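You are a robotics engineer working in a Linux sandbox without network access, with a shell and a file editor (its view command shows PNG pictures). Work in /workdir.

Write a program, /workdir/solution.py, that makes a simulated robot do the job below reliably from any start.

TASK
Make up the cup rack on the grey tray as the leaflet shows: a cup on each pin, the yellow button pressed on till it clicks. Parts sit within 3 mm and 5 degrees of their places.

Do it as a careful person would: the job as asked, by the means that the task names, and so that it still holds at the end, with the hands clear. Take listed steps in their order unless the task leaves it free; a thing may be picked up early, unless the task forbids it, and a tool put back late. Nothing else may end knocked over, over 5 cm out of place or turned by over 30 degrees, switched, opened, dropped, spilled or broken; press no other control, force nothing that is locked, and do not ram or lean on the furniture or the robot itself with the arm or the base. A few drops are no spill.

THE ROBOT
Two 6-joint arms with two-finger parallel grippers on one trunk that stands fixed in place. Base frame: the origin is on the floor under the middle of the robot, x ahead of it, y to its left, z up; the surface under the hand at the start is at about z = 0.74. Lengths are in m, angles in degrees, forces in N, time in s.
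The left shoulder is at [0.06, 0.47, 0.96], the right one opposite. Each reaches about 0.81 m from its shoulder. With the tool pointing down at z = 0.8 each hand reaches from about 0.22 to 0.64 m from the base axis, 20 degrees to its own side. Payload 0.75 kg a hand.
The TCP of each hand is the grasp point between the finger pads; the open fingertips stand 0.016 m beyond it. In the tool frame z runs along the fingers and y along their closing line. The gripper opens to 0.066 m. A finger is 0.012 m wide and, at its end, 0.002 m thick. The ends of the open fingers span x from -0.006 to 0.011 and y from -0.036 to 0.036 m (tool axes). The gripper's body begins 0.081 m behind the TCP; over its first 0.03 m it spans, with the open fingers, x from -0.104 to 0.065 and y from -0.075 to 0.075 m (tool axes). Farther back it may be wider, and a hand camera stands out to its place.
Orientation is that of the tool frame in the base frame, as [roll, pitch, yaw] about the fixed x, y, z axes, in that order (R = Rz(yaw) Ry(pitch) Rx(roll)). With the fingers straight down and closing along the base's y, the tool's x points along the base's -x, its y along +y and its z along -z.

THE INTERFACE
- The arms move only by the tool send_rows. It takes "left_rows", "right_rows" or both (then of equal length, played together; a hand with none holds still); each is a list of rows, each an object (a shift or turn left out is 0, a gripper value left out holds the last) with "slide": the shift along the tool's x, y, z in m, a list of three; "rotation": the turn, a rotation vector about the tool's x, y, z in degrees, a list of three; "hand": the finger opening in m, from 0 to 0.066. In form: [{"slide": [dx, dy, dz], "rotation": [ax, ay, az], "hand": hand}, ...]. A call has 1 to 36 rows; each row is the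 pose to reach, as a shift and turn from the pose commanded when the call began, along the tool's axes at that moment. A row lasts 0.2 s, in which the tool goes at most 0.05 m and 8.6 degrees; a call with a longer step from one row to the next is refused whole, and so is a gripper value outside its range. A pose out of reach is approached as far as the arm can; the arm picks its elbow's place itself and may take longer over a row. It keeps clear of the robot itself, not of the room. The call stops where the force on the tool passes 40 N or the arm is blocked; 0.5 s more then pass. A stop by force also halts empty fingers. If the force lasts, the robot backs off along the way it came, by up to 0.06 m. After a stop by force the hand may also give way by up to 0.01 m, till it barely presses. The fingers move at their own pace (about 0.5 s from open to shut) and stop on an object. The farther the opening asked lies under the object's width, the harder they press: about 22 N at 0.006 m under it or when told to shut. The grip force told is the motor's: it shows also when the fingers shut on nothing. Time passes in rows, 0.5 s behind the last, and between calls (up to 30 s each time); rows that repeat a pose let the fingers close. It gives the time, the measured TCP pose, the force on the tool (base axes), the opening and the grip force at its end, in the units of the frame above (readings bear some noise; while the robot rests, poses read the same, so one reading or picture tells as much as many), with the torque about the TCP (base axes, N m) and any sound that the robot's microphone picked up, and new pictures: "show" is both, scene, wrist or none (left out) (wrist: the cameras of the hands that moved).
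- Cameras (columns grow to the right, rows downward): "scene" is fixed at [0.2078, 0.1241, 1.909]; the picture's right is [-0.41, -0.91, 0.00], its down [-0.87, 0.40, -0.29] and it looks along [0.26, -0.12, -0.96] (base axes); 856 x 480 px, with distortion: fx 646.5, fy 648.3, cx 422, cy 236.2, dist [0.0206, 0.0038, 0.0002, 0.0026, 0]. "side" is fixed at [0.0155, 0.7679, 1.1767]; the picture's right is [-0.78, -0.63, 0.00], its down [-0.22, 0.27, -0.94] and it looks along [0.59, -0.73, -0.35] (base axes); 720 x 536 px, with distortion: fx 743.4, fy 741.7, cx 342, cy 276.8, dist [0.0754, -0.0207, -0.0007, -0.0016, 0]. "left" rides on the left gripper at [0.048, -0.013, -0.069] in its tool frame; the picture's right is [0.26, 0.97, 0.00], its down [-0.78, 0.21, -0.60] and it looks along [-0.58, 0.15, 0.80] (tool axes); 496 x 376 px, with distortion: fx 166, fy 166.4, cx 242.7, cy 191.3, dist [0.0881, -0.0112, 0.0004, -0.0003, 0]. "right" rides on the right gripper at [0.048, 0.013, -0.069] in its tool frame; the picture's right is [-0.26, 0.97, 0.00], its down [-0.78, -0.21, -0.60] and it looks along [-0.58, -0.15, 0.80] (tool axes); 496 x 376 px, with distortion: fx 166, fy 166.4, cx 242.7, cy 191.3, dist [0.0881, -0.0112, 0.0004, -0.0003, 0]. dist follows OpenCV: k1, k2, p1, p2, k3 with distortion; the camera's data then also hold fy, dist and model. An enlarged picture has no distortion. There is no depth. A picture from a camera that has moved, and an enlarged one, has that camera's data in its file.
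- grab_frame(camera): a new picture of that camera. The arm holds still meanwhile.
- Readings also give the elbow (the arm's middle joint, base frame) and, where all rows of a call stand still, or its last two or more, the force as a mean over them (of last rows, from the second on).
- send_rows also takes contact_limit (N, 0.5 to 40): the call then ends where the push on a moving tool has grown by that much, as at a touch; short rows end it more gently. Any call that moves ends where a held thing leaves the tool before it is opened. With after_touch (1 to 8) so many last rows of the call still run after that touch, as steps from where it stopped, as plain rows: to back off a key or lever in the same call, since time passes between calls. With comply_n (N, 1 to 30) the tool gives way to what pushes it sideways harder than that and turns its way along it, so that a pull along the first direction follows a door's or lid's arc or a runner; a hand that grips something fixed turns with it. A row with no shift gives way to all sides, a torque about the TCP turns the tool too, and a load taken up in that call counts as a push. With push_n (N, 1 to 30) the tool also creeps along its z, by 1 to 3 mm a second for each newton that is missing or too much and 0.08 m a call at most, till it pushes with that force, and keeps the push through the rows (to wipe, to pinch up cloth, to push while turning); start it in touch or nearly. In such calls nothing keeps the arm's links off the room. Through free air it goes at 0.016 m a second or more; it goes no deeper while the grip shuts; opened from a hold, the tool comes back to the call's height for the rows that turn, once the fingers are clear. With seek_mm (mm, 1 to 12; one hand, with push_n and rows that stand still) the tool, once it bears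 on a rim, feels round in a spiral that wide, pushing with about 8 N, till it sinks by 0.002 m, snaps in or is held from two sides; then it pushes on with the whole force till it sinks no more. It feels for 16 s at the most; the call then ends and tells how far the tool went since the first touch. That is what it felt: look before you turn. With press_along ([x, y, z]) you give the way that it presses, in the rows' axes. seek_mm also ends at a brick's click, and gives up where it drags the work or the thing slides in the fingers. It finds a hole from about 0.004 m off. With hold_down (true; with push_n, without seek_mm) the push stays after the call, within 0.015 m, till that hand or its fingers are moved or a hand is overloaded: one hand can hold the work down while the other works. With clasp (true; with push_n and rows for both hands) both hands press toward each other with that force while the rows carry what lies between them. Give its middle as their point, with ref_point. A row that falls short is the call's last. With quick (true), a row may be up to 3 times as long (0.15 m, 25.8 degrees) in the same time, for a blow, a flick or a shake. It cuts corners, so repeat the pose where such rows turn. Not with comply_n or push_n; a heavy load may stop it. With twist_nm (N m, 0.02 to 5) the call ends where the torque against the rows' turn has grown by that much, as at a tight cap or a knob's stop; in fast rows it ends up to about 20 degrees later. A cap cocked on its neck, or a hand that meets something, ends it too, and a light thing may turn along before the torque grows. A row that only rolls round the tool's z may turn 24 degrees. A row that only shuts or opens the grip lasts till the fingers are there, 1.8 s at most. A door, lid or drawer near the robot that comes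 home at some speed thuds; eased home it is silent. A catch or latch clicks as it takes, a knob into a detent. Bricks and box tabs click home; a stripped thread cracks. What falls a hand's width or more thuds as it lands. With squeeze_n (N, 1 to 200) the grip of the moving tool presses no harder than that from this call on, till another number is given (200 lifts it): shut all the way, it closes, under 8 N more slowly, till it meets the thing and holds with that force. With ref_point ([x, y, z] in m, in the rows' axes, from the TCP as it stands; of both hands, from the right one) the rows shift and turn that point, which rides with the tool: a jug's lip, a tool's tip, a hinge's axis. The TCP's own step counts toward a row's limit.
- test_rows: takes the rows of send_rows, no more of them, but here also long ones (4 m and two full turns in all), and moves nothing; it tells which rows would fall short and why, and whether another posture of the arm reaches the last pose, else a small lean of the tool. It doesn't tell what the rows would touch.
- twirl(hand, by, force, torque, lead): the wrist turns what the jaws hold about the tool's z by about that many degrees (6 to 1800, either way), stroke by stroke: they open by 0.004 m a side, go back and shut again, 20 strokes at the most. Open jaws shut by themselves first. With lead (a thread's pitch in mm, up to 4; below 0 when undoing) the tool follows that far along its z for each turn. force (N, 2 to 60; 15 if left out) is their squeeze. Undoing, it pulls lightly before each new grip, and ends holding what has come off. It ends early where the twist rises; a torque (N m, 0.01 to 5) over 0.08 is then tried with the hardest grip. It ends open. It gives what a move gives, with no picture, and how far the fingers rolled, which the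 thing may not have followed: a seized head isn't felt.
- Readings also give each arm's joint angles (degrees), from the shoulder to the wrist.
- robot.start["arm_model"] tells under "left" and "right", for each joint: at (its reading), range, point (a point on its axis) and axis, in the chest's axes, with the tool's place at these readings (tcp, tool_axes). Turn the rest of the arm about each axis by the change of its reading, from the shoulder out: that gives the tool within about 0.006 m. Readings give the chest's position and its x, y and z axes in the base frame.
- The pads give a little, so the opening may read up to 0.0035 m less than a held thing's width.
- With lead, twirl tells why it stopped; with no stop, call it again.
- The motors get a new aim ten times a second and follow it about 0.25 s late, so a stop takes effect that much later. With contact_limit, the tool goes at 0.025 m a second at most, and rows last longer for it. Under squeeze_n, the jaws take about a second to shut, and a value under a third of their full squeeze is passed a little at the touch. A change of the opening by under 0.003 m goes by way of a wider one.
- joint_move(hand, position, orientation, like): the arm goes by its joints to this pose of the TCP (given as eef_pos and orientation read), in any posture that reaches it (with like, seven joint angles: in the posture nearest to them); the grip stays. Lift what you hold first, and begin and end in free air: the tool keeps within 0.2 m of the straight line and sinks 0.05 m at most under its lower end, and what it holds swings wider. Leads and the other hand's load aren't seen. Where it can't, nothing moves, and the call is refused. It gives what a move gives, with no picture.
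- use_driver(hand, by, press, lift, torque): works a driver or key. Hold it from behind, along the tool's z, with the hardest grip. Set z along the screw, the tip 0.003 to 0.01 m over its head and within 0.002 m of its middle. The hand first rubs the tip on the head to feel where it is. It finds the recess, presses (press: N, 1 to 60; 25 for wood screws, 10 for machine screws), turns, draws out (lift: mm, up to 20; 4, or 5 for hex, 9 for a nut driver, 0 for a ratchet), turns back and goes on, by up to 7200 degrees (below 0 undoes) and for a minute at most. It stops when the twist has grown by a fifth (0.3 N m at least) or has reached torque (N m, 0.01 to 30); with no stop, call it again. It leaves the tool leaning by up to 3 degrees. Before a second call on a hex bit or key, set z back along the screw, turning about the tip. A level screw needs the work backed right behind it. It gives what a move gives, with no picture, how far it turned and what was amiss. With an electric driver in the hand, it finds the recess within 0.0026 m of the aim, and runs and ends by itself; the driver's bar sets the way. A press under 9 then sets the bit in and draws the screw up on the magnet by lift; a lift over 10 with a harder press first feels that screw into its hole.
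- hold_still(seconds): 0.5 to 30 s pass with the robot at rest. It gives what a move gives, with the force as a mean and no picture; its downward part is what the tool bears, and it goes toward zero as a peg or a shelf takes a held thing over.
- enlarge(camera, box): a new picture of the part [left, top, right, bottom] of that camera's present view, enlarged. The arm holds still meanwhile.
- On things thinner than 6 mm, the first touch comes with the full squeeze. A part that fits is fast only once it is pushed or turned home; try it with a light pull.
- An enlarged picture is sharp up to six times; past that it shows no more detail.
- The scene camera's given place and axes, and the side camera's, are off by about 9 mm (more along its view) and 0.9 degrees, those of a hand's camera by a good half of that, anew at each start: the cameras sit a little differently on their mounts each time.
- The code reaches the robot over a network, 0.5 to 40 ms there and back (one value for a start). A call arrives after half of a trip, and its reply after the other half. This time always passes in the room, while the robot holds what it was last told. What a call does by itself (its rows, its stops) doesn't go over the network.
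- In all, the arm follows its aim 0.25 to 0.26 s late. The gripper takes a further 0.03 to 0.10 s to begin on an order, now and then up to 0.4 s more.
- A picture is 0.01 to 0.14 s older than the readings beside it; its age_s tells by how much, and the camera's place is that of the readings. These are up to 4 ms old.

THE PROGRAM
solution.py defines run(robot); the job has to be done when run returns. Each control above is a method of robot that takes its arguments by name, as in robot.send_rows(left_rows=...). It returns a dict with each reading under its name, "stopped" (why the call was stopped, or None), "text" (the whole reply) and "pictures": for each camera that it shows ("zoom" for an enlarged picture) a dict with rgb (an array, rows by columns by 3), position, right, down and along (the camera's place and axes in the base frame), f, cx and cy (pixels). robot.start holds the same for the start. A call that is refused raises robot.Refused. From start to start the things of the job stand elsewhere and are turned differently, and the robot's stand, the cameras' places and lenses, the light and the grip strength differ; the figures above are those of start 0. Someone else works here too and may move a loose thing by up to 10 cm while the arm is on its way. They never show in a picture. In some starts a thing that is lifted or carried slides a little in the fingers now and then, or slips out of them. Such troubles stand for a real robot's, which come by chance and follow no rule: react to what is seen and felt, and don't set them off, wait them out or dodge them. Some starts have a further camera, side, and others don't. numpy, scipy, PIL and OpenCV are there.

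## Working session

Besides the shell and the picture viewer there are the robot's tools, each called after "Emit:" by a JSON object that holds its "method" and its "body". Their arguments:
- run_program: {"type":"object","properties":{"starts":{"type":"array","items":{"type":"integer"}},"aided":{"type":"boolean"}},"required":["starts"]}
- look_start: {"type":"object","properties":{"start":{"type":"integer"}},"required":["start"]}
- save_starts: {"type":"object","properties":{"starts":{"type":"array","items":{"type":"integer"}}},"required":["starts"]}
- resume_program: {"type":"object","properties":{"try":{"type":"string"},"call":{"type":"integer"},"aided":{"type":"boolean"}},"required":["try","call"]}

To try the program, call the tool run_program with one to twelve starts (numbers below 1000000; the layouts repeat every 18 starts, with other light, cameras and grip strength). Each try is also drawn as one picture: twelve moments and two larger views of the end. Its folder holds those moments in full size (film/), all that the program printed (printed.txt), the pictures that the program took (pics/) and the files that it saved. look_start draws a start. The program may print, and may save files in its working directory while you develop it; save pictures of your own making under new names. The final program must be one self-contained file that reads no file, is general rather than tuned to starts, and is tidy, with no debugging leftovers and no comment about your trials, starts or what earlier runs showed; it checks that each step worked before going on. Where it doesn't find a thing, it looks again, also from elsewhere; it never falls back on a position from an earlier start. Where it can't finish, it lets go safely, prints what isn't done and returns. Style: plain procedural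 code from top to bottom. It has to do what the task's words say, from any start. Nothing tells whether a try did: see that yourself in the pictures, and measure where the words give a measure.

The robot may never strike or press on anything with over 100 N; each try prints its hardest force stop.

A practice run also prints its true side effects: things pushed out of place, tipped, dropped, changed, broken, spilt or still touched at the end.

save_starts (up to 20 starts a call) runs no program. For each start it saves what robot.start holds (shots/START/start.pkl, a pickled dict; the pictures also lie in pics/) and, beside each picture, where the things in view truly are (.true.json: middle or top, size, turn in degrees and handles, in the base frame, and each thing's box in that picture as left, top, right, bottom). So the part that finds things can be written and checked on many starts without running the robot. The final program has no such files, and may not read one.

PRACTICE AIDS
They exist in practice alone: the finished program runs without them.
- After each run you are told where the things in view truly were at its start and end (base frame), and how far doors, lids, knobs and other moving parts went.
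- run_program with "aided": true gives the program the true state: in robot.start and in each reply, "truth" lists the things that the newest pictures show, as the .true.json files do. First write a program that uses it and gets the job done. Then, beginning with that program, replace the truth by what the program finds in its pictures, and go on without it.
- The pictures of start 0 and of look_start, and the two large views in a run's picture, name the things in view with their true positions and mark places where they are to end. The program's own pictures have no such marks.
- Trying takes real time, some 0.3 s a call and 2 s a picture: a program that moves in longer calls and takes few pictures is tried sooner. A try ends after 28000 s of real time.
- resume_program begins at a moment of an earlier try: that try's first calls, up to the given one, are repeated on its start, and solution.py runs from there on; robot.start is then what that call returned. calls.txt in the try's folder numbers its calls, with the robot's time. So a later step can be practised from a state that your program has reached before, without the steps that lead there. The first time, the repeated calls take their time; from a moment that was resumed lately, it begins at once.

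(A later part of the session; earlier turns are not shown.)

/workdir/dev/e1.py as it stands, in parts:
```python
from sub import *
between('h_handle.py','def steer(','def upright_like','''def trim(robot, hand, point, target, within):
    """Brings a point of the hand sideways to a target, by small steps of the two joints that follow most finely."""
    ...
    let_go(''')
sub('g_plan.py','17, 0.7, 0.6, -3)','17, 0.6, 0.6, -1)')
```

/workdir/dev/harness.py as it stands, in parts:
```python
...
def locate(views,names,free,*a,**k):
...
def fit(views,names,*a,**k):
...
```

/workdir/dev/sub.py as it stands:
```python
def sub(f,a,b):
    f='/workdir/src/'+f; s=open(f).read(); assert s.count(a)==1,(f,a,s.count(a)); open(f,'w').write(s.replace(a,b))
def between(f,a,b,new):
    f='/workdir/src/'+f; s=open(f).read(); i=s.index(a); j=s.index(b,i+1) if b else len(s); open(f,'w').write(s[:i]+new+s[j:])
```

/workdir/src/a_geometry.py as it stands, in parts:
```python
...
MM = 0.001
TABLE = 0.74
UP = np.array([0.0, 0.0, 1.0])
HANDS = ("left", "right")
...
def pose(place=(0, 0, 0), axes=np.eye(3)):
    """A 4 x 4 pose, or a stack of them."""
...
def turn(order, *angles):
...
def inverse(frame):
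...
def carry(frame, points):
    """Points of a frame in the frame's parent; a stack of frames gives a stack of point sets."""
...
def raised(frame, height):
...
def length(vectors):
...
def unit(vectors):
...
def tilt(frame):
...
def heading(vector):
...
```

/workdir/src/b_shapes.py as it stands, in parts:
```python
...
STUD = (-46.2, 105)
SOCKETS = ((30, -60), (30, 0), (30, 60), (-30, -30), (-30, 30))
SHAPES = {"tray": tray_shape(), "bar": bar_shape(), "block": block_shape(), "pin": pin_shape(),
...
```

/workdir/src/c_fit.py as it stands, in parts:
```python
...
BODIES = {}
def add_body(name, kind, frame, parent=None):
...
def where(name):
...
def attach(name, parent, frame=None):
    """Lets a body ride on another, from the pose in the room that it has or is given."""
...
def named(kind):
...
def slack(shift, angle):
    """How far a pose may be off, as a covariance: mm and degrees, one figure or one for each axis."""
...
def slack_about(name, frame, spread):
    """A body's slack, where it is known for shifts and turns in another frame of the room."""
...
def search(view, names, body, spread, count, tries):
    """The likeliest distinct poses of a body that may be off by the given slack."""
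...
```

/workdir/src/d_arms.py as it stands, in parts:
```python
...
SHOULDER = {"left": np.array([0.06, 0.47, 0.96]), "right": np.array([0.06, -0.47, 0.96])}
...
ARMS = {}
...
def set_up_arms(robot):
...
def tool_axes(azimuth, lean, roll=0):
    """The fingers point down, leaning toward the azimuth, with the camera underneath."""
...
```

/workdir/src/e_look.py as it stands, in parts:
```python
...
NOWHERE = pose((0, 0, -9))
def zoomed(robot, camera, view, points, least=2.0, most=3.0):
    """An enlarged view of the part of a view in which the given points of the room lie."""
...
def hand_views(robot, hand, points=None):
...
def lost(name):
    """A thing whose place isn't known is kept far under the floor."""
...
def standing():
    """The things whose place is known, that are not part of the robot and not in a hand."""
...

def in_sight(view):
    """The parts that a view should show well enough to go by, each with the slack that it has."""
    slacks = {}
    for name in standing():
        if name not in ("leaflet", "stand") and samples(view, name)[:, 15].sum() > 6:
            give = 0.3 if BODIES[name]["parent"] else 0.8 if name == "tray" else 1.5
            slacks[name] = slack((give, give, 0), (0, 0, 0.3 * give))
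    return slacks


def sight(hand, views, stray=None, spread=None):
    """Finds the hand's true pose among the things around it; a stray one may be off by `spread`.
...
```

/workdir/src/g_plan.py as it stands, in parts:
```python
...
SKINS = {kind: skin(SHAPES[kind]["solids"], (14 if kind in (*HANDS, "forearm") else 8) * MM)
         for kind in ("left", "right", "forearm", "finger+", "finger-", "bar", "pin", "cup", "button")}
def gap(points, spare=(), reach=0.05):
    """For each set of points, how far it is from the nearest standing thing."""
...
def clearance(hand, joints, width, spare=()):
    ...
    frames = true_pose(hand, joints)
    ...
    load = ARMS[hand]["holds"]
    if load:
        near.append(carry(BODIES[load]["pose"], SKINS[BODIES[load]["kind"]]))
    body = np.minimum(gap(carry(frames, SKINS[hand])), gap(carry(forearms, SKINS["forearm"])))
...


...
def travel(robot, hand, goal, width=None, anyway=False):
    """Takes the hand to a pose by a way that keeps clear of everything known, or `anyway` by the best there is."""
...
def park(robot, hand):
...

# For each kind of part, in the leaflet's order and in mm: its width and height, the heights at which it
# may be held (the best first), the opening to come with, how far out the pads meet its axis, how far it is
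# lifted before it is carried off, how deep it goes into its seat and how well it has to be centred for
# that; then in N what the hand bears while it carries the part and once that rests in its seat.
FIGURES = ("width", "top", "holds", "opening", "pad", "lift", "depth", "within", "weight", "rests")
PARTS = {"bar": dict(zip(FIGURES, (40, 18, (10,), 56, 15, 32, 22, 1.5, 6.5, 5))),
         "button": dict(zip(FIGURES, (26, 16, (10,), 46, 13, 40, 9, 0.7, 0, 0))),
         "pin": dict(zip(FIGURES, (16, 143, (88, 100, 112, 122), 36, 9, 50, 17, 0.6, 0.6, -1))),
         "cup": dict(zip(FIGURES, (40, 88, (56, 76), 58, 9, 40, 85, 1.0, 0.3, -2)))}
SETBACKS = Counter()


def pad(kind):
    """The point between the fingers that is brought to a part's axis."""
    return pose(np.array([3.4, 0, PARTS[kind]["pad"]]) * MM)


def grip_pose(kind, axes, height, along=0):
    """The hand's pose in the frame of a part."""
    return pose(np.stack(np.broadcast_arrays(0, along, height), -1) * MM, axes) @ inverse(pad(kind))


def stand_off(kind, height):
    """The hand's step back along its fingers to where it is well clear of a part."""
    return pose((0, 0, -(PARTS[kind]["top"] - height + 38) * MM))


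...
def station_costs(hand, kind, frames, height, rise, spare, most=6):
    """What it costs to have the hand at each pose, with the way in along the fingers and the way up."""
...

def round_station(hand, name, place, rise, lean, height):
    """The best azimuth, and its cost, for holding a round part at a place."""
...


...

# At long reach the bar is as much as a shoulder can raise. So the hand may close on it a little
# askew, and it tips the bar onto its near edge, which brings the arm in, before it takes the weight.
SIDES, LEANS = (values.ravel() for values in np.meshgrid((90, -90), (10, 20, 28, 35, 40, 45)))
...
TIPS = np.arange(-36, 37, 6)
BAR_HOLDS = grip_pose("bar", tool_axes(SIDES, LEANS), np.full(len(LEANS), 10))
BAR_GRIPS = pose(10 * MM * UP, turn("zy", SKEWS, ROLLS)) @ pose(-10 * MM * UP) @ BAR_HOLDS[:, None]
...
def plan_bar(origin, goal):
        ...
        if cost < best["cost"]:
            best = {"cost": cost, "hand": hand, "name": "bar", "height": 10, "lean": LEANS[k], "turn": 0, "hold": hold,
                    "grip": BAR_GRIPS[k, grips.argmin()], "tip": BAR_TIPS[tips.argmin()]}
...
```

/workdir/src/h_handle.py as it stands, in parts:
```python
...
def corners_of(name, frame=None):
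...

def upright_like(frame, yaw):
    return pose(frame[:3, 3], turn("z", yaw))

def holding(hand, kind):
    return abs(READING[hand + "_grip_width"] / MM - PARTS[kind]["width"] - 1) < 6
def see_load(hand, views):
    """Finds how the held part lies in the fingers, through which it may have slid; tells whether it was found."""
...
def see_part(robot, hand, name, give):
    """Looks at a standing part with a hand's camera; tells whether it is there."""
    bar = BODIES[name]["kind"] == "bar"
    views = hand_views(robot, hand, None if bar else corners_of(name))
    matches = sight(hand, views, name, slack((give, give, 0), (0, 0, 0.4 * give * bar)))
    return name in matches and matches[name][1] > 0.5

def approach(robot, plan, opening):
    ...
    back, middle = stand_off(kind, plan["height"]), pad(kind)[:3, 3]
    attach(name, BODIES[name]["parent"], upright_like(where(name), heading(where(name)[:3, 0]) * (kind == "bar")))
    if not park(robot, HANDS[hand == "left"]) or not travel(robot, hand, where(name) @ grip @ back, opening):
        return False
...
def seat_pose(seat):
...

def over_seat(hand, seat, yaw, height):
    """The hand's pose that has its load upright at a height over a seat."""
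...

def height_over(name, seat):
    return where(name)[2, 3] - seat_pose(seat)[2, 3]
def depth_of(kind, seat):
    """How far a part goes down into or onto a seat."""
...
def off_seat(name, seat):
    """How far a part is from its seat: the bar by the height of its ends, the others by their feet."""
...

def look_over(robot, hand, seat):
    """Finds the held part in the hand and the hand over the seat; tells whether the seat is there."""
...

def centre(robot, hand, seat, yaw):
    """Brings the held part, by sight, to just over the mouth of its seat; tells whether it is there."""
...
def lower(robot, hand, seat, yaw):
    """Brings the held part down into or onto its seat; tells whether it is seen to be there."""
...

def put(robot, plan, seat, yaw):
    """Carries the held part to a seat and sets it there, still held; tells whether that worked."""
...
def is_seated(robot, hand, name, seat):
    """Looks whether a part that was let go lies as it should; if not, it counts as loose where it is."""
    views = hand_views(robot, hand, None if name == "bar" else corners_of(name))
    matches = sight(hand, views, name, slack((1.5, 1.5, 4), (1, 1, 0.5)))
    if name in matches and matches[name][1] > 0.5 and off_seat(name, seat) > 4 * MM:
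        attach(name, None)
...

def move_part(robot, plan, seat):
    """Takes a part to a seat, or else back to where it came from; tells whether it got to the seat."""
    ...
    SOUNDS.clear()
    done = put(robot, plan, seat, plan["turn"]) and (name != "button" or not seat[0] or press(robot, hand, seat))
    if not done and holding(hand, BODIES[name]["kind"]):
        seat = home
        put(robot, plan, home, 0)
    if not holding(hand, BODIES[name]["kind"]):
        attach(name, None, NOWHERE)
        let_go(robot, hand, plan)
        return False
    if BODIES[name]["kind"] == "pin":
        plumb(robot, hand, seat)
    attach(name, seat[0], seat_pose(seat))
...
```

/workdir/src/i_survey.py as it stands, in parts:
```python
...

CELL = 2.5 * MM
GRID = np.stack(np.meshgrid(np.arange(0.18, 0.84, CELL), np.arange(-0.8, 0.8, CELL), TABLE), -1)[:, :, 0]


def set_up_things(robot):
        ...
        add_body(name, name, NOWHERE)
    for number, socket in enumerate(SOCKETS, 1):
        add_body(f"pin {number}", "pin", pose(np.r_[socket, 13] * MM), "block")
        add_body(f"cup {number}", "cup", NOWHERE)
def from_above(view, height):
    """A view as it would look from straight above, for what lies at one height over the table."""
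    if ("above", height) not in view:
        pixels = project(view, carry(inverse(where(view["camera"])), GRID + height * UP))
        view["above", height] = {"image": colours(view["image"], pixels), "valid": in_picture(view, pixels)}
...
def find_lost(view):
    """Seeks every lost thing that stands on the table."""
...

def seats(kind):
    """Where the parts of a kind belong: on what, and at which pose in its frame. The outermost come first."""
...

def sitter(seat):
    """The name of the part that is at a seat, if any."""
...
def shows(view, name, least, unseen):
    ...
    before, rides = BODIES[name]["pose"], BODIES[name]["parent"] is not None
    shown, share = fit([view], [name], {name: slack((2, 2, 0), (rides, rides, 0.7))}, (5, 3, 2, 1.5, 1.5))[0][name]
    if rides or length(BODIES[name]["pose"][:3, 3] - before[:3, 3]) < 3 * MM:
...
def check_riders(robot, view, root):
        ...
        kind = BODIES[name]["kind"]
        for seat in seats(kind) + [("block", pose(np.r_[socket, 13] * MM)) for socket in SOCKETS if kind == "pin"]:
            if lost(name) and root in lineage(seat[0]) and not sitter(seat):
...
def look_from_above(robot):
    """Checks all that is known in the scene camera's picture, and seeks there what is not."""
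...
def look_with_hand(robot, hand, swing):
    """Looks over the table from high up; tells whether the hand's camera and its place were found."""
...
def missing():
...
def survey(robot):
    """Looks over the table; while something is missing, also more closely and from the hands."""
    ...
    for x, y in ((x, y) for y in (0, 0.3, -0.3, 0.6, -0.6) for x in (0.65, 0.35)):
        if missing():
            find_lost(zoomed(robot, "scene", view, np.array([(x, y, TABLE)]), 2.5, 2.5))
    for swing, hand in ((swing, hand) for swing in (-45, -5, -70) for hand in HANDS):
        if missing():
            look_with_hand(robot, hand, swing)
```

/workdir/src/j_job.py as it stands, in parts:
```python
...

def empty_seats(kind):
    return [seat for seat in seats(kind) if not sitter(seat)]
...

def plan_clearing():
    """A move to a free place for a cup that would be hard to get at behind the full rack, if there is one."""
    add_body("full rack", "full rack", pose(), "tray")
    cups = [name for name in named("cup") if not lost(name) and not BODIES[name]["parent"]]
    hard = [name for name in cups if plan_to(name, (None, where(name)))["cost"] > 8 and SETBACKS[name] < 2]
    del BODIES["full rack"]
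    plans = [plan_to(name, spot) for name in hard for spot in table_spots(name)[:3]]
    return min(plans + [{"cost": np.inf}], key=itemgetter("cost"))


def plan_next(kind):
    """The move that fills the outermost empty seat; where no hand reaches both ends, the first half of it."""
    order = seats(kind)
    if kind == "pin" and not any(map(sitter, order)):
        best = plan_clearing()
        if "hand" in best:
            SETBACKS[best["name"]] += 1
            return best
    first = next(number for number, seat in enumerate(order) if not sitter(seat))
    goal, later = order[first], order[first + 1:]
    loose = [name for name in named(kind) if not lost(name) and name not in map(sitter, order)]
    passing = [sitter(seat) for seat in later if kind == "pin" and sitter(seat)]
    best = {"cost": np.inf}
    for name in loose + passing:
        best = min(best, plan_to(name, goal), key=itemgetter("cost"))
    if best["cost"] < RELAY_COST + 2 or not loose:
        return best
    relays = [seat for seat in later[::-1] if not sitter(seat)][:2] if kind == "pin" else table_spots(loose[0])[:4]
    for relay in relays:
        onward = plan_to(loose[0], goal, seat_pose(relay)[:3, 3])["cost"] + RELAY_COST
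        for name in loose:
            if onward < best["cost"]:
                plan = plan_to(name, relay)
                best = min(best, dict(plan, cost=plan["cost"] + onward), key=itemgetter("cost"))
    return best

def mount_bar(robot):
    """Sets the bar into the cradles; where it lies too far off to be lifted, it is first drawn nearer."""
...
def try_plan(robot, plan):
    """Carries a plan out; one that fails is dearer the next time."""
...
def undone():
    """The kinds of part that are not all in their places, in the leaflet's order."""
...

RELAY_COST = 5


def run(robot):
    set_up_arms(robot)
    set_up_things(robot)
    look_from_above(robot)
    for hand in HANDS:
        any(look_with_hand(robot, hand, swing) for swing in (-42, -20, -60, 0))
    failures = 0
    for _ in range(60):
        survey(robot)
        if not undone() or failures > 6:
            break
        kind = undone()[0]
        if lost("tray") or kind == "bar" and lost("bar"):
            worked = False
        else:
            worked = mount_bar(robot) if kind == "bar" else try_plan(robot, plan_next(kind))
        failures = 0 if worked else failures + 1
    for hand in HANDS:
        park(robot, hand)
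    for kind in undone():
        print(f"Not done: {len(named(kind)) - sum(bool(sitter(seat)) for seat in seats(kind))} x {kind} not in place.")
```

View /workdir/dev/a.png

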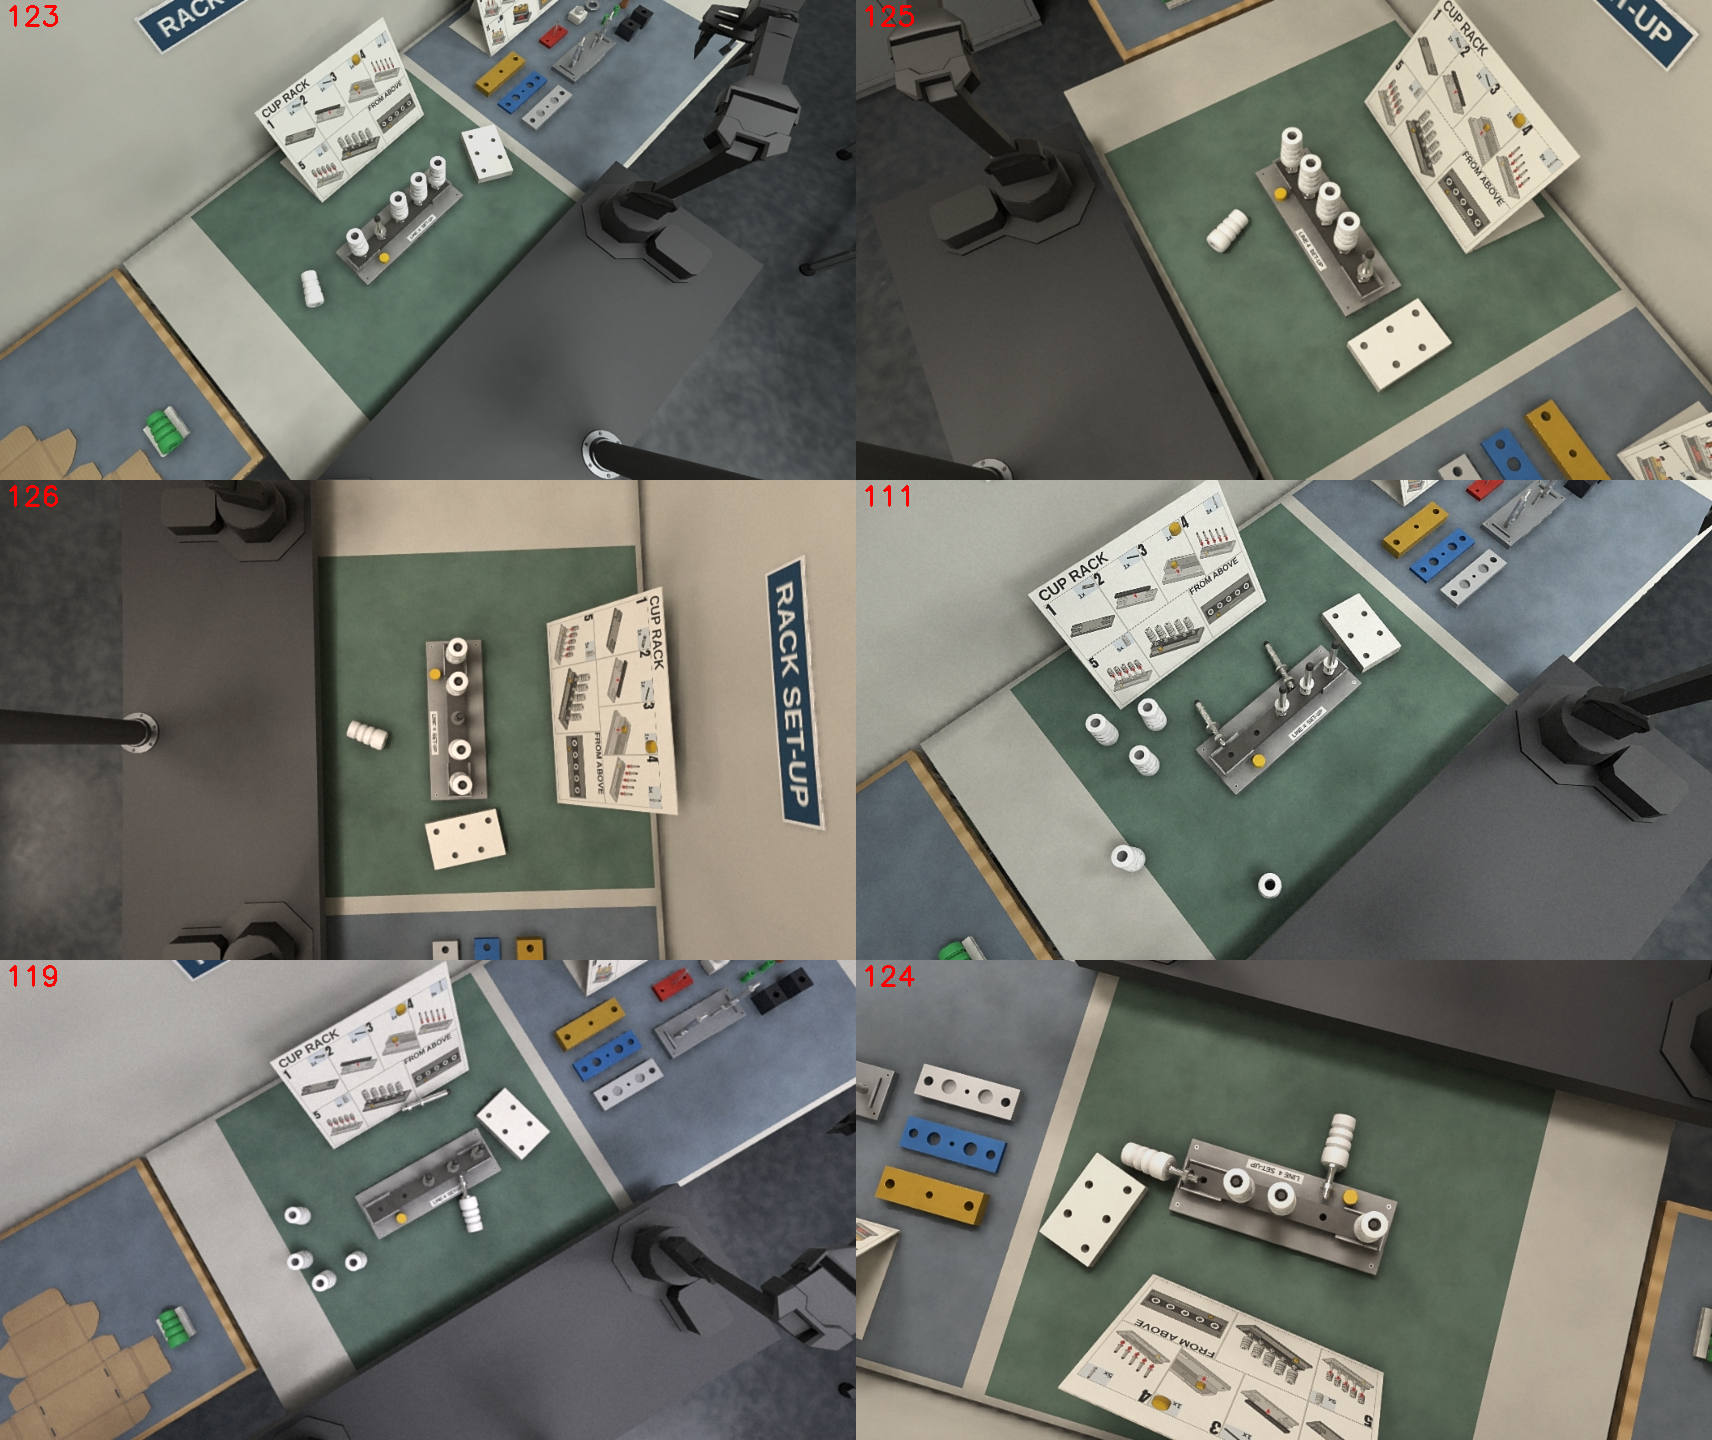

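```bash
cd /workdir; for f in $(grep -l "left the tool" runs/*/trace.txt); do awk -v f=$f '/>> try_plan/{p=$0} /left the tool/{sub(/.*try_plan/,"",p); print f, $2, substr(p,1,70), substr($0,index($0,"stopped"),90)}' $f; done | cut -c1-220; echo; for f in runs/02[3-7]*/trace.txt; do grep "SLID" $f | awk -v f=$f '{print substr(f,6,12),$2,$6,$7,$8,$9,$10,$11,$12,$13,$14}'; done | awk '{k=$1; a[k]=a[k] " | " substr($0,length($1)+2)} END{for(k in a) print k, substr(a[k],1,330)}' | sort
```

```text
runs/026_start35/trace.txt c171  cost=1.2 hand=left name=pin 3 height=100 lean=33 turn=32.9 seat bar [ stopped in row 9 (left hand): the held thing left the tool; the commanded p  
runs/027_start123/trace.txt c520  cost=2.6 hand=left name=cup 3 height=76 lean=33 turn=-117.5 seat pin  stopped in row 9 (left hand): the held thing left the tool; the commanded pose is now the 
runs/027_start125/trace.txt c600  cost=0.8 hand=left name=cup 1 height=56 lean=20 turn=-26.0 seat pin 2 stopped in row 11 (left hand): the held thing left the tool; the commanded pose is now the
runs/027_start126/trace.txt c503  cost=0.1 hand=right name=cup 3 height=56 lean=20 turn=-17.3 seat pin  stopped in row 7 (right hand): the held thing left the tool; the commanded pose is now the

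027_start111  | c82 button True [-1. -0.1 -2.7 -0.7 -0.7]  
027_start115  | c372 cup 4 True [-0.1 0.3 -6. 0.1 -0.1]  | c479 cup 5 True [ 0.5 0. -4.7 -0. -0.6]
027_start118  | c115 pin 5 True [ 0.6 2.5 -12.6 1.5 -1.3] | c192 pin 4 True [ -0.3 -0.3 -37.8 0.3 0.4] | c390 cup 1 True [-0.4 0.1 -3.1 0.3 0. ]
027_start119  | c413 cup 4 True [0.3 1.4 6.8 0.3 0.2] 
027_start120  | c148 button False [-0. 0. 0. -0. -0.]   | c390 pin 1 True [ 0. 0.2 -4. -0.1 0.1]
027_start121  | c317 pin 1 True [-10.3 -2.5 1. -1.6 6.8] 
027_start123  | c186 pin 4 True [-0.8 1.1 -4.4 0.7 1.3]  | c219 pin 2 True [-0.8 0.4 -3.4 0. 0.7]  | c322 cup 2 True [ 0.1 0.6 -9.8 0.8 -0.3]
027_start124  | c54 bar True [-0. -0.5 -4.7 -0.4 0.3]   | c584 cup 5 True [ 1.6 2.1 6.3 1.2 -0.3]
027_start125  | c319 pin 3 True [-0.2 0.8 -2.5 0.4 0.1]  | c399 pin 5 True [-0.5 0.1 -3.1 0. 0.5]  | c432 pin 5 True [ 2.1 -2.3 -11.2 -0.6 -0.5]
027_start126  | c432 cup 5 True [ 0.4 0. -6.5 -0.2 -0.8] | c714 cup 4 True [-0. 0.1 -4.5 -0. -0.4] 
```

```bash
cd /workdir/dev; cp -r ../src /workdir/dev/src_037; cat > e2.py <<'EOF'
from sub import *
# ---- looking
sub('e_look.py','''def in_sight(view):''','''def fallen(name):
    return BODIES[name]["kind"] in ROUND and tilt(where(name)) > 20


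def middle_of(name):
    """The frame in the middle of a round part: z along its axis, y level."""
    frame = where(name)
    return pose(carry(frame, PARTS[BODIES[name]["kind"]]["top"] / 2 * MM * UP),
                turn("ZY", heading(frame[:3, 2]), tilt(frame)))


def looseness(name, give):
    """The slack of a thing that may have shifted by so many mm; a part on its side may also have swung or tipped."""
    if fallen(name) and tilt(where(name)) < 160:
        return slack_about(name, middle_of(name), slack((0.3 * give, give, give), (give, 0.5 * give, 0)))
    return slack((give, give, 0), (0, 0, 0.35 * give * (BODIES[name]["kind"] not in ROUND)))


def in_sight(view):''')
sub('e_look.py','''            give = 0.3 if BODIES[name]["parent"] else 0.8 if name == "tray" else 1.5
            slacks[name] = slack((give, give, 0), (0, 0, 0.3 * give))
''','''            slacks[name] = looseness(name, 0.3 if BODIES[name]["parent"] else 0.8 if name == "tray" else 1.5)
''')
sub('b_shapes.py','''SOCKETS = (''','''ROUND = ("button", "pin", "cup")
SOCKETS = (''')
# ---- planning
sub('g_plan.py','''    if load:
        near.append''','''    if load and load not in spare:
        near.append''')
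between('g_plan.py','# For each kind of part, in','def pad(','''# For each kind of part, in the leaflet's order and in mm: its width and height, the heights at which it
# may be held (the best first), the opening to come with, how far out the pads meet its axis, how far it is
# lifted before it is carried off, how deep it goes into its seat and how well it has to be centred for
# that; in N what the hand bears while it carries the part and once that rests in its seat; and the tilt
# of its axis when it lies on its side.
FIGURES = ("width", "top", "holds", "opening", "pad", "lift", "depth", "within", "weight", "rests", "lies")
PARTS = {"bar": dict(zip(FIGURES, (40, 18, (10,), 56, 15, 32, 22, 1.5, 6.5, 5, 90))),
         "button": dict(zip(FIGURES, (26, 16, (10, 6), 46, 13, 40, 9, 0.7, 0, 0, 90))),
         "pin": dict(zip(FIGURES, (16, 143, (88, 100, 112, 122), 36, 9, 50, 17, 0.6, 0.6, -1, 95.6))),
         "cup": dict(zip(FIGURES, (40, 88, (56, 76, 37), 58, 9, 40, 85, 1.0, 0.3, -2, 92)))}
SETBACKS = Counter()


''')
sub('g_plan.py','''def grip_pose(kind, axes, height, along=0):
    """The hand's pose in the frame of a part."""
    return pose(np.stack(np.broadcast_arrays(0, along, height), -1) * MM, axes) @ inverse(pad(kind))


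def stand_off(kind, height):
    """The hand's step back along its fingers to where it is well clear of a part."""
    return pose((0, 0, -(PARTS[kind]["top"] - height + 38) * MM))
''','''def grip_pose(kind, axes, height):
    """The hand's pose in the frame of a part."""
    return pose(height * MM * UP, axes) @ inverse(pad(kind))


def stand_off(kind, height):
    """The hand's step back along its fingers to where it is well clear of a part."""
    return pose((0, 0, -(PARTS[kind]["top"] - height + 38) * MM))
''')
sub('g_plan.py','np.full(len(LEANS), 10))','10)')
between('g_plan.py','def round_station(','# At long reach','''def facing(grip):
    """The direction, in a part's frame, in which a grip points across the part's axis."""
    return heading(grip[:3, 2] - 0.3 * grip[:3, 0])


def round_station(hand, name, frame, rise, grip):
    """The best turn of a grip about a round part's axis for holding the part at a pose, with its cost."""
    kind = BODIES[name]["kind"]
    offsets = np.array([0, 3, -3, 7, -7, 13, -13, 21, -21, 32, -32, 45, -45, 60, -60, 78, -78])
    easiest = 0.1 * unit((frame[:3, 3] - SHOULDER[hand]) * (1, 1, 0)) - UP * (20 < tilt(frame) < 160)
    grips = pose(axes=turn("z", heading(easiest @ frame[:3, :3]) - facing(grip) + offsets)) @ grip
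    before = dict(BODIES[name])
    attach(name, None, frame)
    costs = station_costs(hand, kind, frame @ grips, (grip @ pad(kind))[2, 3] / MM, rise, [name], len(offsets))
    BODIES[name].update(before)
    costs += np.abs(offsets) / 100
    return costs.min(), grips[costs.argmin()]


def round_options(kind, ends):
    """The leans of the fingers against a part's axis that suit both its poses, and the heights; the easiest first.

    At a lean below zero the camera is on the other side of the fingers. That serves for fallen parts.
    """
    tilts, options = np.array([tilt(frame) for frame in ends]), []
    for lean in (5, 12, 20, 27, 33, 37, 41, 44, 47, 51, *range(55, 180, 6)):
        slants = np.abs(lean - tilts)
        cost = (np.abs(slants - 20) / 50 + np.clip(slants - 33, 0, None) / 8).sum()
        for sign in (1, -1) if tilts.max() > 20 else (1,):
            options += [(cost + 0.4 * rank + (sign < 0), sign * lean, height, tuple(slants))
                        for rank, height in enumerate(PARTS[kind]["holds"]) if slants.max() < 56]
    return sorted(options)


def plan_round(name, origin, goal, rise, limit):
    """The cheapest way, below a limit, for one hand to take a round part from one pose to another."""
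    kind = BODIES[name]["kind"]
    best = {"cost": limit}
    for base, lean, height, slants in round_options(kind, (origin, goal)):
        grip = grip_pose(kind, tool_axes(0, lean), height)
        for hand in HANDS:
            cost = base + SETBACKS[name, hand] + 2 * SETBACKS[name, hand, lean]
            spans = length(np.array([origin[:2, 3], goal[:2, 3]]) - SHOULDER[hand][:2])
            if cost > best["cost"] - 0.3 or (spans > 0.61 + 0.21 * np.sin(np.radians(slants))).any():
                continue
            put_cost, hold = round_station(hand, name, goal, rise, grip)
            if cost + put_cost < best["cost"]:
                take_cost, take_grip = round_station(hand, name, origin, PARTS[kind]["lift"] * MM, grip)
                if cost + put_cost + take_cost < best["cost"]:
                    best = {"cost": cost + put_cost + take_cost, "hand": hand, "name": name, "height": height,
                            "lean": lean, "grip": take_grip, "hold": hold}
    return best if "hand" in best else {"cost": np.inf}


''')
sub('g_plan.py','"lean": LEANS[k], "turn": 0, "hold": hold','"lean": LEANS[k], "hold": hold')
# ---- handling
import re
f='/workdir/src/h_handle.py'; s=open(f).read()
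s=s.replace('over_seat(hand, seat, yaw, ','over_seat(hand, seat, ').replace('(robot, hand, seat, yaw)','(robot, hand, seat)')
open(f,'w').write(s)
between('h_handle.py','def upright_like','def holding','')
between('h_handle.py','def over_seat(','def height_over','''def over_seat(hand, seat, height):
    """The hand's pose that has its load at a height over a seat."""
    return raised(seat_pose(seat), height) @ inverse(BODIES[ARMS[hand]["holds"]]["pose"])


''')
sub('h_handle.py','''    bar = BODIES[name]["kind"] == "bar"
    views = hand_views(robot, hand, None if bar else corners_of(name))
    matches = sight(hand, views, name, slack((give, give, 0), (0, 0, 0.4 * give * bar)))
''','''    views = hand_views(robot, hand, None if name == "bar" else corners_of(name))
    matches = sight(hand, views, name, looseness(name, give))
''')
sub('h_handle.py','''    attach(name, BODIES[name]["parent"], upright_like(where(name), heading(where(name)[:3, 0]) * (kind == "bar")))
''','')
between('h_handle.py','def put(','def move_part','''def spin_for(hand, seat, planned):
    """Chooses, for the way in which a round part really lies in the hand, from which side to set it down."""
    name = ARMS[hand]["holds"]
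    held = inverse(BODIES[name]["pose"])
    cost, grip = round_station(hand, name, seat_pose(seat), depth_of(BODIES[name]["kind"], seat) + 20 * MM, held)
    if not np.isfinite(cost):
        grip = pose(axes=turn("z", facing(planned) - facing(held))) @ held
    BODIES[name]["pose"] = inverse(grip)


def put(robot, hand, seat, planned):
    """Carries the held part to a seat and sets it there, still held; tells whether that worked."""
    kind = BODIES[ARMS[hand]["holds"]]["kind"]
    for _ in range(4):
        if not holding(hand, kind):
            break
        see_load(hand, hand_views(robot, hand))
        if kind in ROUND:
            spin_for(hand, seat, planned)
        if travel(robot, hand, over_seat(hand, seat, depth_of(kind, seat) + 24 * MM)):
            return lower(robot, hand, seat)
    return False


def is_seated(robot, hand, name, seat):
    """Looks whether a part that was let go lies as it should; if not, it counts as loose where it is."""
    if not seat[0]:
        see_part(robot, hand, name, 3)
        return True
    views = hand_views(robot, hand, None if name == "bar" else corners_of(name))
    matches = sight(hand, views, name, slack((1.5, 1.5, 4), (1, 1, 0.5)))
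    if name in matches and matches[name][1] > 0.5 and off_seat(name, seat) > 4 * MM:
        attach(name, None)
        return False
    attach(name, seat[0], seat_pose(seat))
    return True


''')
sub('h_handle.py','put(robot, plan, seat, plan["turn"])','put(robot, hand, seat, plan["hold"])')
sub('h_handle.py','put(robot, plan, home, 0)','put(robot, hand, home, plan["grip"])')
sub('h_handle.py','''    if BODIES[name]["kind"] == "pin":
        plumb''','''    if BODIES[name]["kind"] == "pin" and seat[0]:
        plumb''')
# ---- survey
sub('i_survey.py','''def seats(kind):''','''def laid(kind, place, azimuth, angle):
    """A round part's pose on the table, with its middle over a place and its axis tilted toward an azimuth."""
    frame = pose(place, turn("ZY", azimuth, angle)) @ pose(-PARTS[kind]["top"] / 2 * MM * UP)
    return raised(frame, TABLE - carry(frame, SKINS[kind])[:, 2].min())


def changed_places(view):
    """Where on the table the scene differs from the last one in which no part was missing or fallen."""
    change = cv2.GaussianBlur(length(view["image"] - LAST_SEEN["image"]), (0, 0), 1)
    flat = from_above({**view, "image": (change > 20).astype(np.float32)}, 15 * MM)
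    amount = cv2.GaussianBlur(flat["image"] * flat["valid"], (0, 0), 8)
    peaks = np.argwhere((amount > 0.1) & (amount == cv2.dilate(amount, np.ones((33, 33)))))
    return [GRID[peak] for peak in sorted(map(tuple, peaks), key=lambda peak: -amount[peak])[:6]]


def settle(name, eye):
    """Moves a part on its side along the line of sight, and tips it, till it rests on the table or on other things."""
    kind, middle = BODIES[name]["kind"], middle_of(name)
    angles, heights = (values.ravel() for values in np.meshgrid(PARTS[kind]["lies"] + np.arange(-36, 37, 3),
                                                               np.arange(10, 70, 1.5) * MM))
    ray = eye - middle[:3, 3]
    frames = pose(middle[:3, 3] + (TABLE + heights - middle[2, 3])[:, None] * ray / ray[2],
                  turn("ZY", heading(middle[:3, 2]), angles)) @ pose(-PARTS[kind]["top"] / 2 * MM * UP)
    free = gap(carry(frames, SKINS[kind][::2]), [name], 0.005) > -3 * MM
    costs = np.where(free, heights / MM + 0.2 * np.abs(angles - tilt(middle)), np.inf)
    attach(name, None, frames[costs.argmin()] if free.any() else NOWHERE)


def try_pose(view, name, frame, thorough):
    """Fits a lost part from a rough pose; gives how well it matches there, and the pose."""
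    attach(name, None, frame)
    if thorough:
        locate([view], [name], {name: looseness(name, 7)}, 0.9, 3, 4000)
        if 20 < tilt(where(name)) < 160:
            settle(name, where(view["camera"])[:3, 3])
        elif gap(corners_of(name, raised(where(name), 2 * MM))[None], [name])[0] < -4 * MM:
            return 0, NOWHERE
    shown, share = fit([view], [name], {name: looseness(name, 2 if thorough else 5)}, (6, 4, 3, 2, 1.5, 1.5))[0][name]
    return share * min(shown / (PARTS[BODIES[name]["kind"]]["top"] + 20), 1), where(name)


def find_fallen(robot, view):
    """Seeks the lost round parts, in any attitude, at the places where the scene has changed."""
    names = [name for name in missing() if BODIES[name]["kind"] in ROUND and not BODIES[name]["parent"]]
    closer = [(place, zoomed(robot, "scene", view, place[None], 3.5, 3.5)) for place in changed_places(view) if names]
    for name in names:
        kind, rough = BODIES[name]["kind"], []
        attitudes = [(azimuth, PARTS[kind]["lies"]) for azimuth in range(0, 360, 15)] + [(0, 0), (0, 180)] * (kind != "pin")
        for place, close in closer:
            for attitude in attitudes:
                attach(name, None, laid(kind, place, *attitude))
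                spread = slack_about(name, pose(place), slack((20, 20, 0), (0, 0, 6 * (attitude[1] % 180 > 0))))
                rough += [(*try_pose(close, name, seed, False), close) for seed in search(close, [name], name, spread, 1, 1500)]
        rough.sort(key=lambda entry: -entry[0])
        fine = [try_pose(close, name, frame, True) for _, frame, close in rough[:6]]
        attach(name, None, max(fine + [(0.55, NOWHERE)], key=itemgetter(0))[1])


def seats(kind):''')
sub('i_survey.py','''CELL = 2.5 * MM
''','''CELL = 2.5 * MM
LAST_SEEN = {}
''')
sub('i_survey.py','''    if ("above", height) not in view:
        pixels''','''    if ("above", height) not in view:
        pixels''')
sub('i_survey.py','''{name: slack((2, 2, 0), (rides, rides, 0.7))}''','''{name: looseness(name, 2) + slack(0, (rides, rides, 0))}''')
sub('i_survey.py','''            attach(name, None, NOWHERE)
    find_lost(view)
''','''            attach(name, None, NOWHERE)
    if LAST_SEEN:
        find_fallen(robot, view)
    find_lost(view)
''')
sub('i_survey.py','''        if missing():
            look_with_hand(robot, hand, swing)
''','''        if missing():
            look_with_hand(robot, hand, swing)
    if not LAST_SEEN or not missing() and not any(map(fallen, standing())):
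        LAST_SEEN["image"] = view["image"]
''')
sub('i_survey.py','''def sitter(seat):''','''def sockets():
    return [("block", pose(np.r_[socket, 13] * MM)) for socket in SOCKETS]


def sitter(seat):''')
sub('i_survey.py','''seats(kind) + [("block", pose(np.r_[socket, 13] * MM)) for socket in SOCKETS if kind == "pin"]:''','''seats(kind) + sockets() * (kind == "pin"):''')
sub('i_survey.py','''    for number, socket in enumerate(SOCKETS, 1):
        add_body(f"pin {number}", "pin", pose(np.r_[socket, 13] * MM), "block")''','''    for number, (parent, frame) in enumerate(sockets(), 1):
        add_body(f"pin {number}", "pin", frame, parent)''')
# ---- job
between('j_job.py','def empty_seats','def plan_clearing','''RELAY_COST = 5


def table_spots(name):
    """Free places on the table, between the two arms, as seats; the roomiest near the middle come first."""
    spots = np.array([(x, y, TABLE) for x in np.arange(0.27, 0.48, 0.04) for y in np.arange(-0.2, 0.21, 0.04)])
    room = gap(spots[:, None] + np.outer((0.015, 0.06), UP), [name], 0.06)
    order = np.argsort(length(spots - (0.35, 0, TABLE)) - 5 * room)
    return [(None, pose(spot)) for spot in spots[order[room[order] > 0.04]]]


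def plan_to(name, seats, origin=None, limit=np.inf):
    """The cheapest way to take a round part, from where it is or from another pose, to one of some seats."""
    best = {"cost": np.inf}
    for seat in seats:
        plan = plan_round(name, where(name) if origin is None else origin, seat_pose(seat),
                          depth_of(BODIES[name]["kind"], seat) + 20 * MM, min(limit, best["cost"]))
        best = dict(plan, seat=seat) if "hand" in plan else best
    return best


def cheapest(plans):
    return min([{"cost": np.inf}, *plans], key=itemgetter("cost"))


def plan_righting(name):
    """The move that stands a fallen part up, or else one that lays it so that the next move can."""
    kind, spots = BODIES[name]["kind"], table_spots(name)
    goals = spots[::3]
    if kind == "pin":
        goals = [seat for seat in seats(kind) * (undone()[0] == kind) + sockets() if not lost(seat[0]) and not sitter(seat)]
    best = plan_to(name, goals)
    relays = [laid(kind, frame[:3, 3], azimuth, PARTS[kind]["lies"])
              for _, frame in spots[:9:4] for azimuth in range(0, 360, 30)]
    for relay in relays if best["cost"] > 12 else ():
        if gap(corners_of(name, raised(relay, 0.01))[None], [name])[0] > 0.02:
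            plan = plan_to(name, [(None, relay)], None, best["cost"] - RELAY_COST - 4)
            if "hand" in plan:
                cost = plan["cost"] + RELAY_COST
                best = cheapest([best, dict(plan, cost=cost + plan_to(name, goals, relay, best["cost"] - cost)["cost"])])
    return best


''')
between('j_job.py','def plan_clearing','def mount_bar','''def plan_clearing():
    """A move to a free place for a cup that would be hard to get at behind the full rack, if there is one."""
    add_body("full rack", "full rack", pose(), "tray")
    cups = [name for name in named("cup") if not lost(name) and not fallen(name) and not BODIES[name]["parent"]]
    hard = [name for name in cups if plan_to(name, [(None, where(name))])["cost"] > 8 and SETBACKS[name] < 2]
    del BODIES["full rack"]
    return cheapest(plan_to(name, table_spots(name)[:3]) for name in hard)


def plan_next(kind):
    """The move that fills the outermost empty seat; where no hand reaches both ends, the first half of it."""
    order = seats(kind)
    if kind == "pin" and not any(map(sitter, order)):
        best = plan_clearing()
        if "hand" in best:
            SETBACKS[best["name"]] += 1
            return best
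    first = next(number for number, seat in enumerate(order) if not sitter(seat))
    goal, later = order[first], order[first + 1:]
    loose = [name for name in named(kind) if not lost(name) and not fallen(name) and name not in map(sitter, order)]
    passing = [sitter(seat) for seat in later if kind == "pin" and sitter(seat)]
    best = cheapest(plan_to(name, [goal]) for name in loose + passing)
    if best["cost"] < RELAY_COST + 2 or not loose:
        return best
    relays = [seat for seat in later[::-1] if not sitter(seat)][:2] if kind == "pin" else table_spots(loose[0])[:4]
    for relay in relays:
        onward = plan_to(loose[0], [goal], seat_pose(relay))["cost"] + RELAY_COST
        for name in loose:
            plan = plan_to(name, [relay], None, best["cost"] - onward) if onward < best["cost"] else {}
            best = dict(plan, cost=plan["cost"] + onward) if "hand" in plan else best
    return best


''')
between('j_job.py','''RELAY_COST = 5


def run''',None,'''def next_step(robot):
    """Does the next thing that is due, with fallen parts first where they are in reach; tells whether it worked."""
    kind = undone()[0]
    if lost("tray"):
        return False
    plan = cheapest(plan_righting(name) for name in standing() if fallen(name))
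    if plan["cost"] < 20:
        return try_plan(robot, plan)
    if kind == "bar":
        return not lost("bar") and mount_bar(robot)
    return try_plan(robot, cheapest([plan, plan_next(kind)]))


def run(robot):
    set_up_arms(robot)
    set_up_things(robot)
    look_from_above(robot)
    for hand in HANDS:
        any(look_with_hand(robot, hand, swing) for swing in (-42, -20, -60, 0))
    failures = 0
    for _ in range(60):
        survey(robot)
        if not undone() or failures > 6:
            break
        failures = 0 if next_step(robot) else failures + 1
    for hand in HANDS:
        park(robot, hand)
    for kind in undone():
        print(f"Not done: {len(named(kind)) - sum(bool(sitter(seat)) for seat in seats(kind))} x {kind} not in place.")
''')
EOF
python3 e2.py; cd ..; cat dev/t17.py; grep -n "yaw" src/h_handle.py; grep -n "c52[0-9] " runs/027_start123/trace.txt | cut -c1-200 | head -20
```

```text
# dry run of the planner
from dbg import *
import json,time,types
g=load('z'); globals().update({k:v for k,v in g.items() if k!='__name__'})
import t6
LF=[(228,17,1),(231,42,3),(219,-115,3),(238,34,0),(124,33,-3),(217,-25,6),(207,121,4),(193,-10,-1),(232,14,-1),(213,-29,2),(216,-37,-2),(205,-45,0),(229,43,2),(231,55,1),(224,-80,1),(207,-104,1),(195,25,-7),(236,21,-3)]
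for s in map(int,sys.argv[1:]) if sys.argv[1:] else range(18):
    t6.world(s); T={n:t6.where(n) for n in t6.standing()}
    st=pickle.load(open(f'/workdir/shots/{s}/start.pkl','rb')); BODIES.clear(); ARMS.clear(); SETBACKS.clear(); R=types.SimpleNamespace(start=st); set_up_arms(R); set_up_things(R); t=time.time()
    for n,p in T.items():
        if n[:3]=='pin': attach('pin '+n[3:],'block',p) if 0 else None
        elif n[:3]=='cup': attach('cup '+n[3:],None,p)
        else: attach(n,None,p)
    for n,p in T.items():
        if n[:3]=='pin': attach('pin '+n[3:],'block',p)
    attach('leaflet',None,where('tray')@pose((LF[s][0]*MM,LF[s][1]*MM,0),turn('z',LF[s][2])))
    for h in HANDS:
        side=np.sign(SHOULDER[h][1]); BODIES[h]['pose']=pose(SHOULDER[h] + (0.09, 0.3 * side, 0.11), tool_axes(73 * side, 10))
    attach('bar','tray',seat_pose(seats('bar')[0])); out=''
    for _ in range(25):
        if not undone(): break
        p=plan_next(undone()[0])
        if 'hand' not in p: out+=' STUCK '+undone()[0]+str([n for n in BODIES if lost(n)]); break
        out+=' %s%s%s%d@%d:%.0f'%(p['name'][0],'*' if p['seat'][0] is None or (undone()[0]=='pin' and not np.allclose(p['seat'][1],empty_seats('pin')[0][1])) else '',p['hand'][0].upper(),p['lean'],p['height'],p['cost']); attach(p['name'],p['seat'][0],seat_pose(p['seat']))
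    print(s,'%.0fs'%(time.time()-t),out,flush=True)
857:[155 c520 996s]     send_rows l {'n': 33} t746 [ 395.5  273.5 1060.6] F [4.8, -4.6, 2.5] w0.0 19.2 stopped in row 9 (left hand): the held thing left the tool; the commanded pose is now the measure
858:[155 c520 996s]       err [-85.9 295.   49.4] dq [  -18.1  -394.7   535.6   471.    189.2 -1220.1] q [ -46.    5.   89.   32.   90. -101.] way [0 1 0 0 0 0]
859:[155 c520 996s] << travel (False, 'left')
860:[155 c521 997s]     send_rows l {'n': 2} t747 [ 394.4  273.7 1059.6] F [6.4, -5.6, 4.0] w55.0 0.1   
861:[155 c522 999s]     send_rows l {'n': 8} t749 [ 372.8  255.3 1099.6] F [-3.2, 4.8, -6.4] w55.0 0.2   
862:[155 c522 999s]       err [-3.7  2.  -2. ] dq [-1.6 -5.8 10.9 -2.1 -0.3 -1.2] q [ -50.    5.   82.   32.   99. -100.] way [-1  1 -1  1  1  1]
863:[155 c522 999s] << try_plan (False, 'cup 3')
864:[155 c523 999s]     joint_move l {} t750 [ 373.7  254.  1096.4] F [0.9, -2.4, 3.9] w55.0 0.2   
865:[155 c524 1004s]     send_rows l {'n': 27} t756 [ 144.3  759.  1068.6] F [3.1, 6.5, 4.0] w55.0 0.0   
866:[155 c524 1004s]       err [-0.1 -2.1  0.6] dq [-0.3 -4.4  2.9 -0.9  0.6 -0.5] q [ 74. -17. 107.  -1.  81.  -5.] way [ 1 -1  1 -1 -1  1]
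867:[155 c524 1004s] << travel (True, 'left')
868:[155 c525 1006s] << find ('cup 3', 'lost')
869:[156 c527 1010s] == survey tray:119/0.65 leaflet:132/0.84 block:75/0.82 cup 1:79/0.88 cup 2:82/0.83 cup 4:79/0.92 cup 5:76/0.88 pin 1:110/0.75 button:70/0.70 cup 3:79/0.17!! LOST ['cup 3']
870:[156 c528 1012s] << find ('cup 3', 'lost')
871:[156 c529 1015s] << find ('cup 3', 'lost')
```

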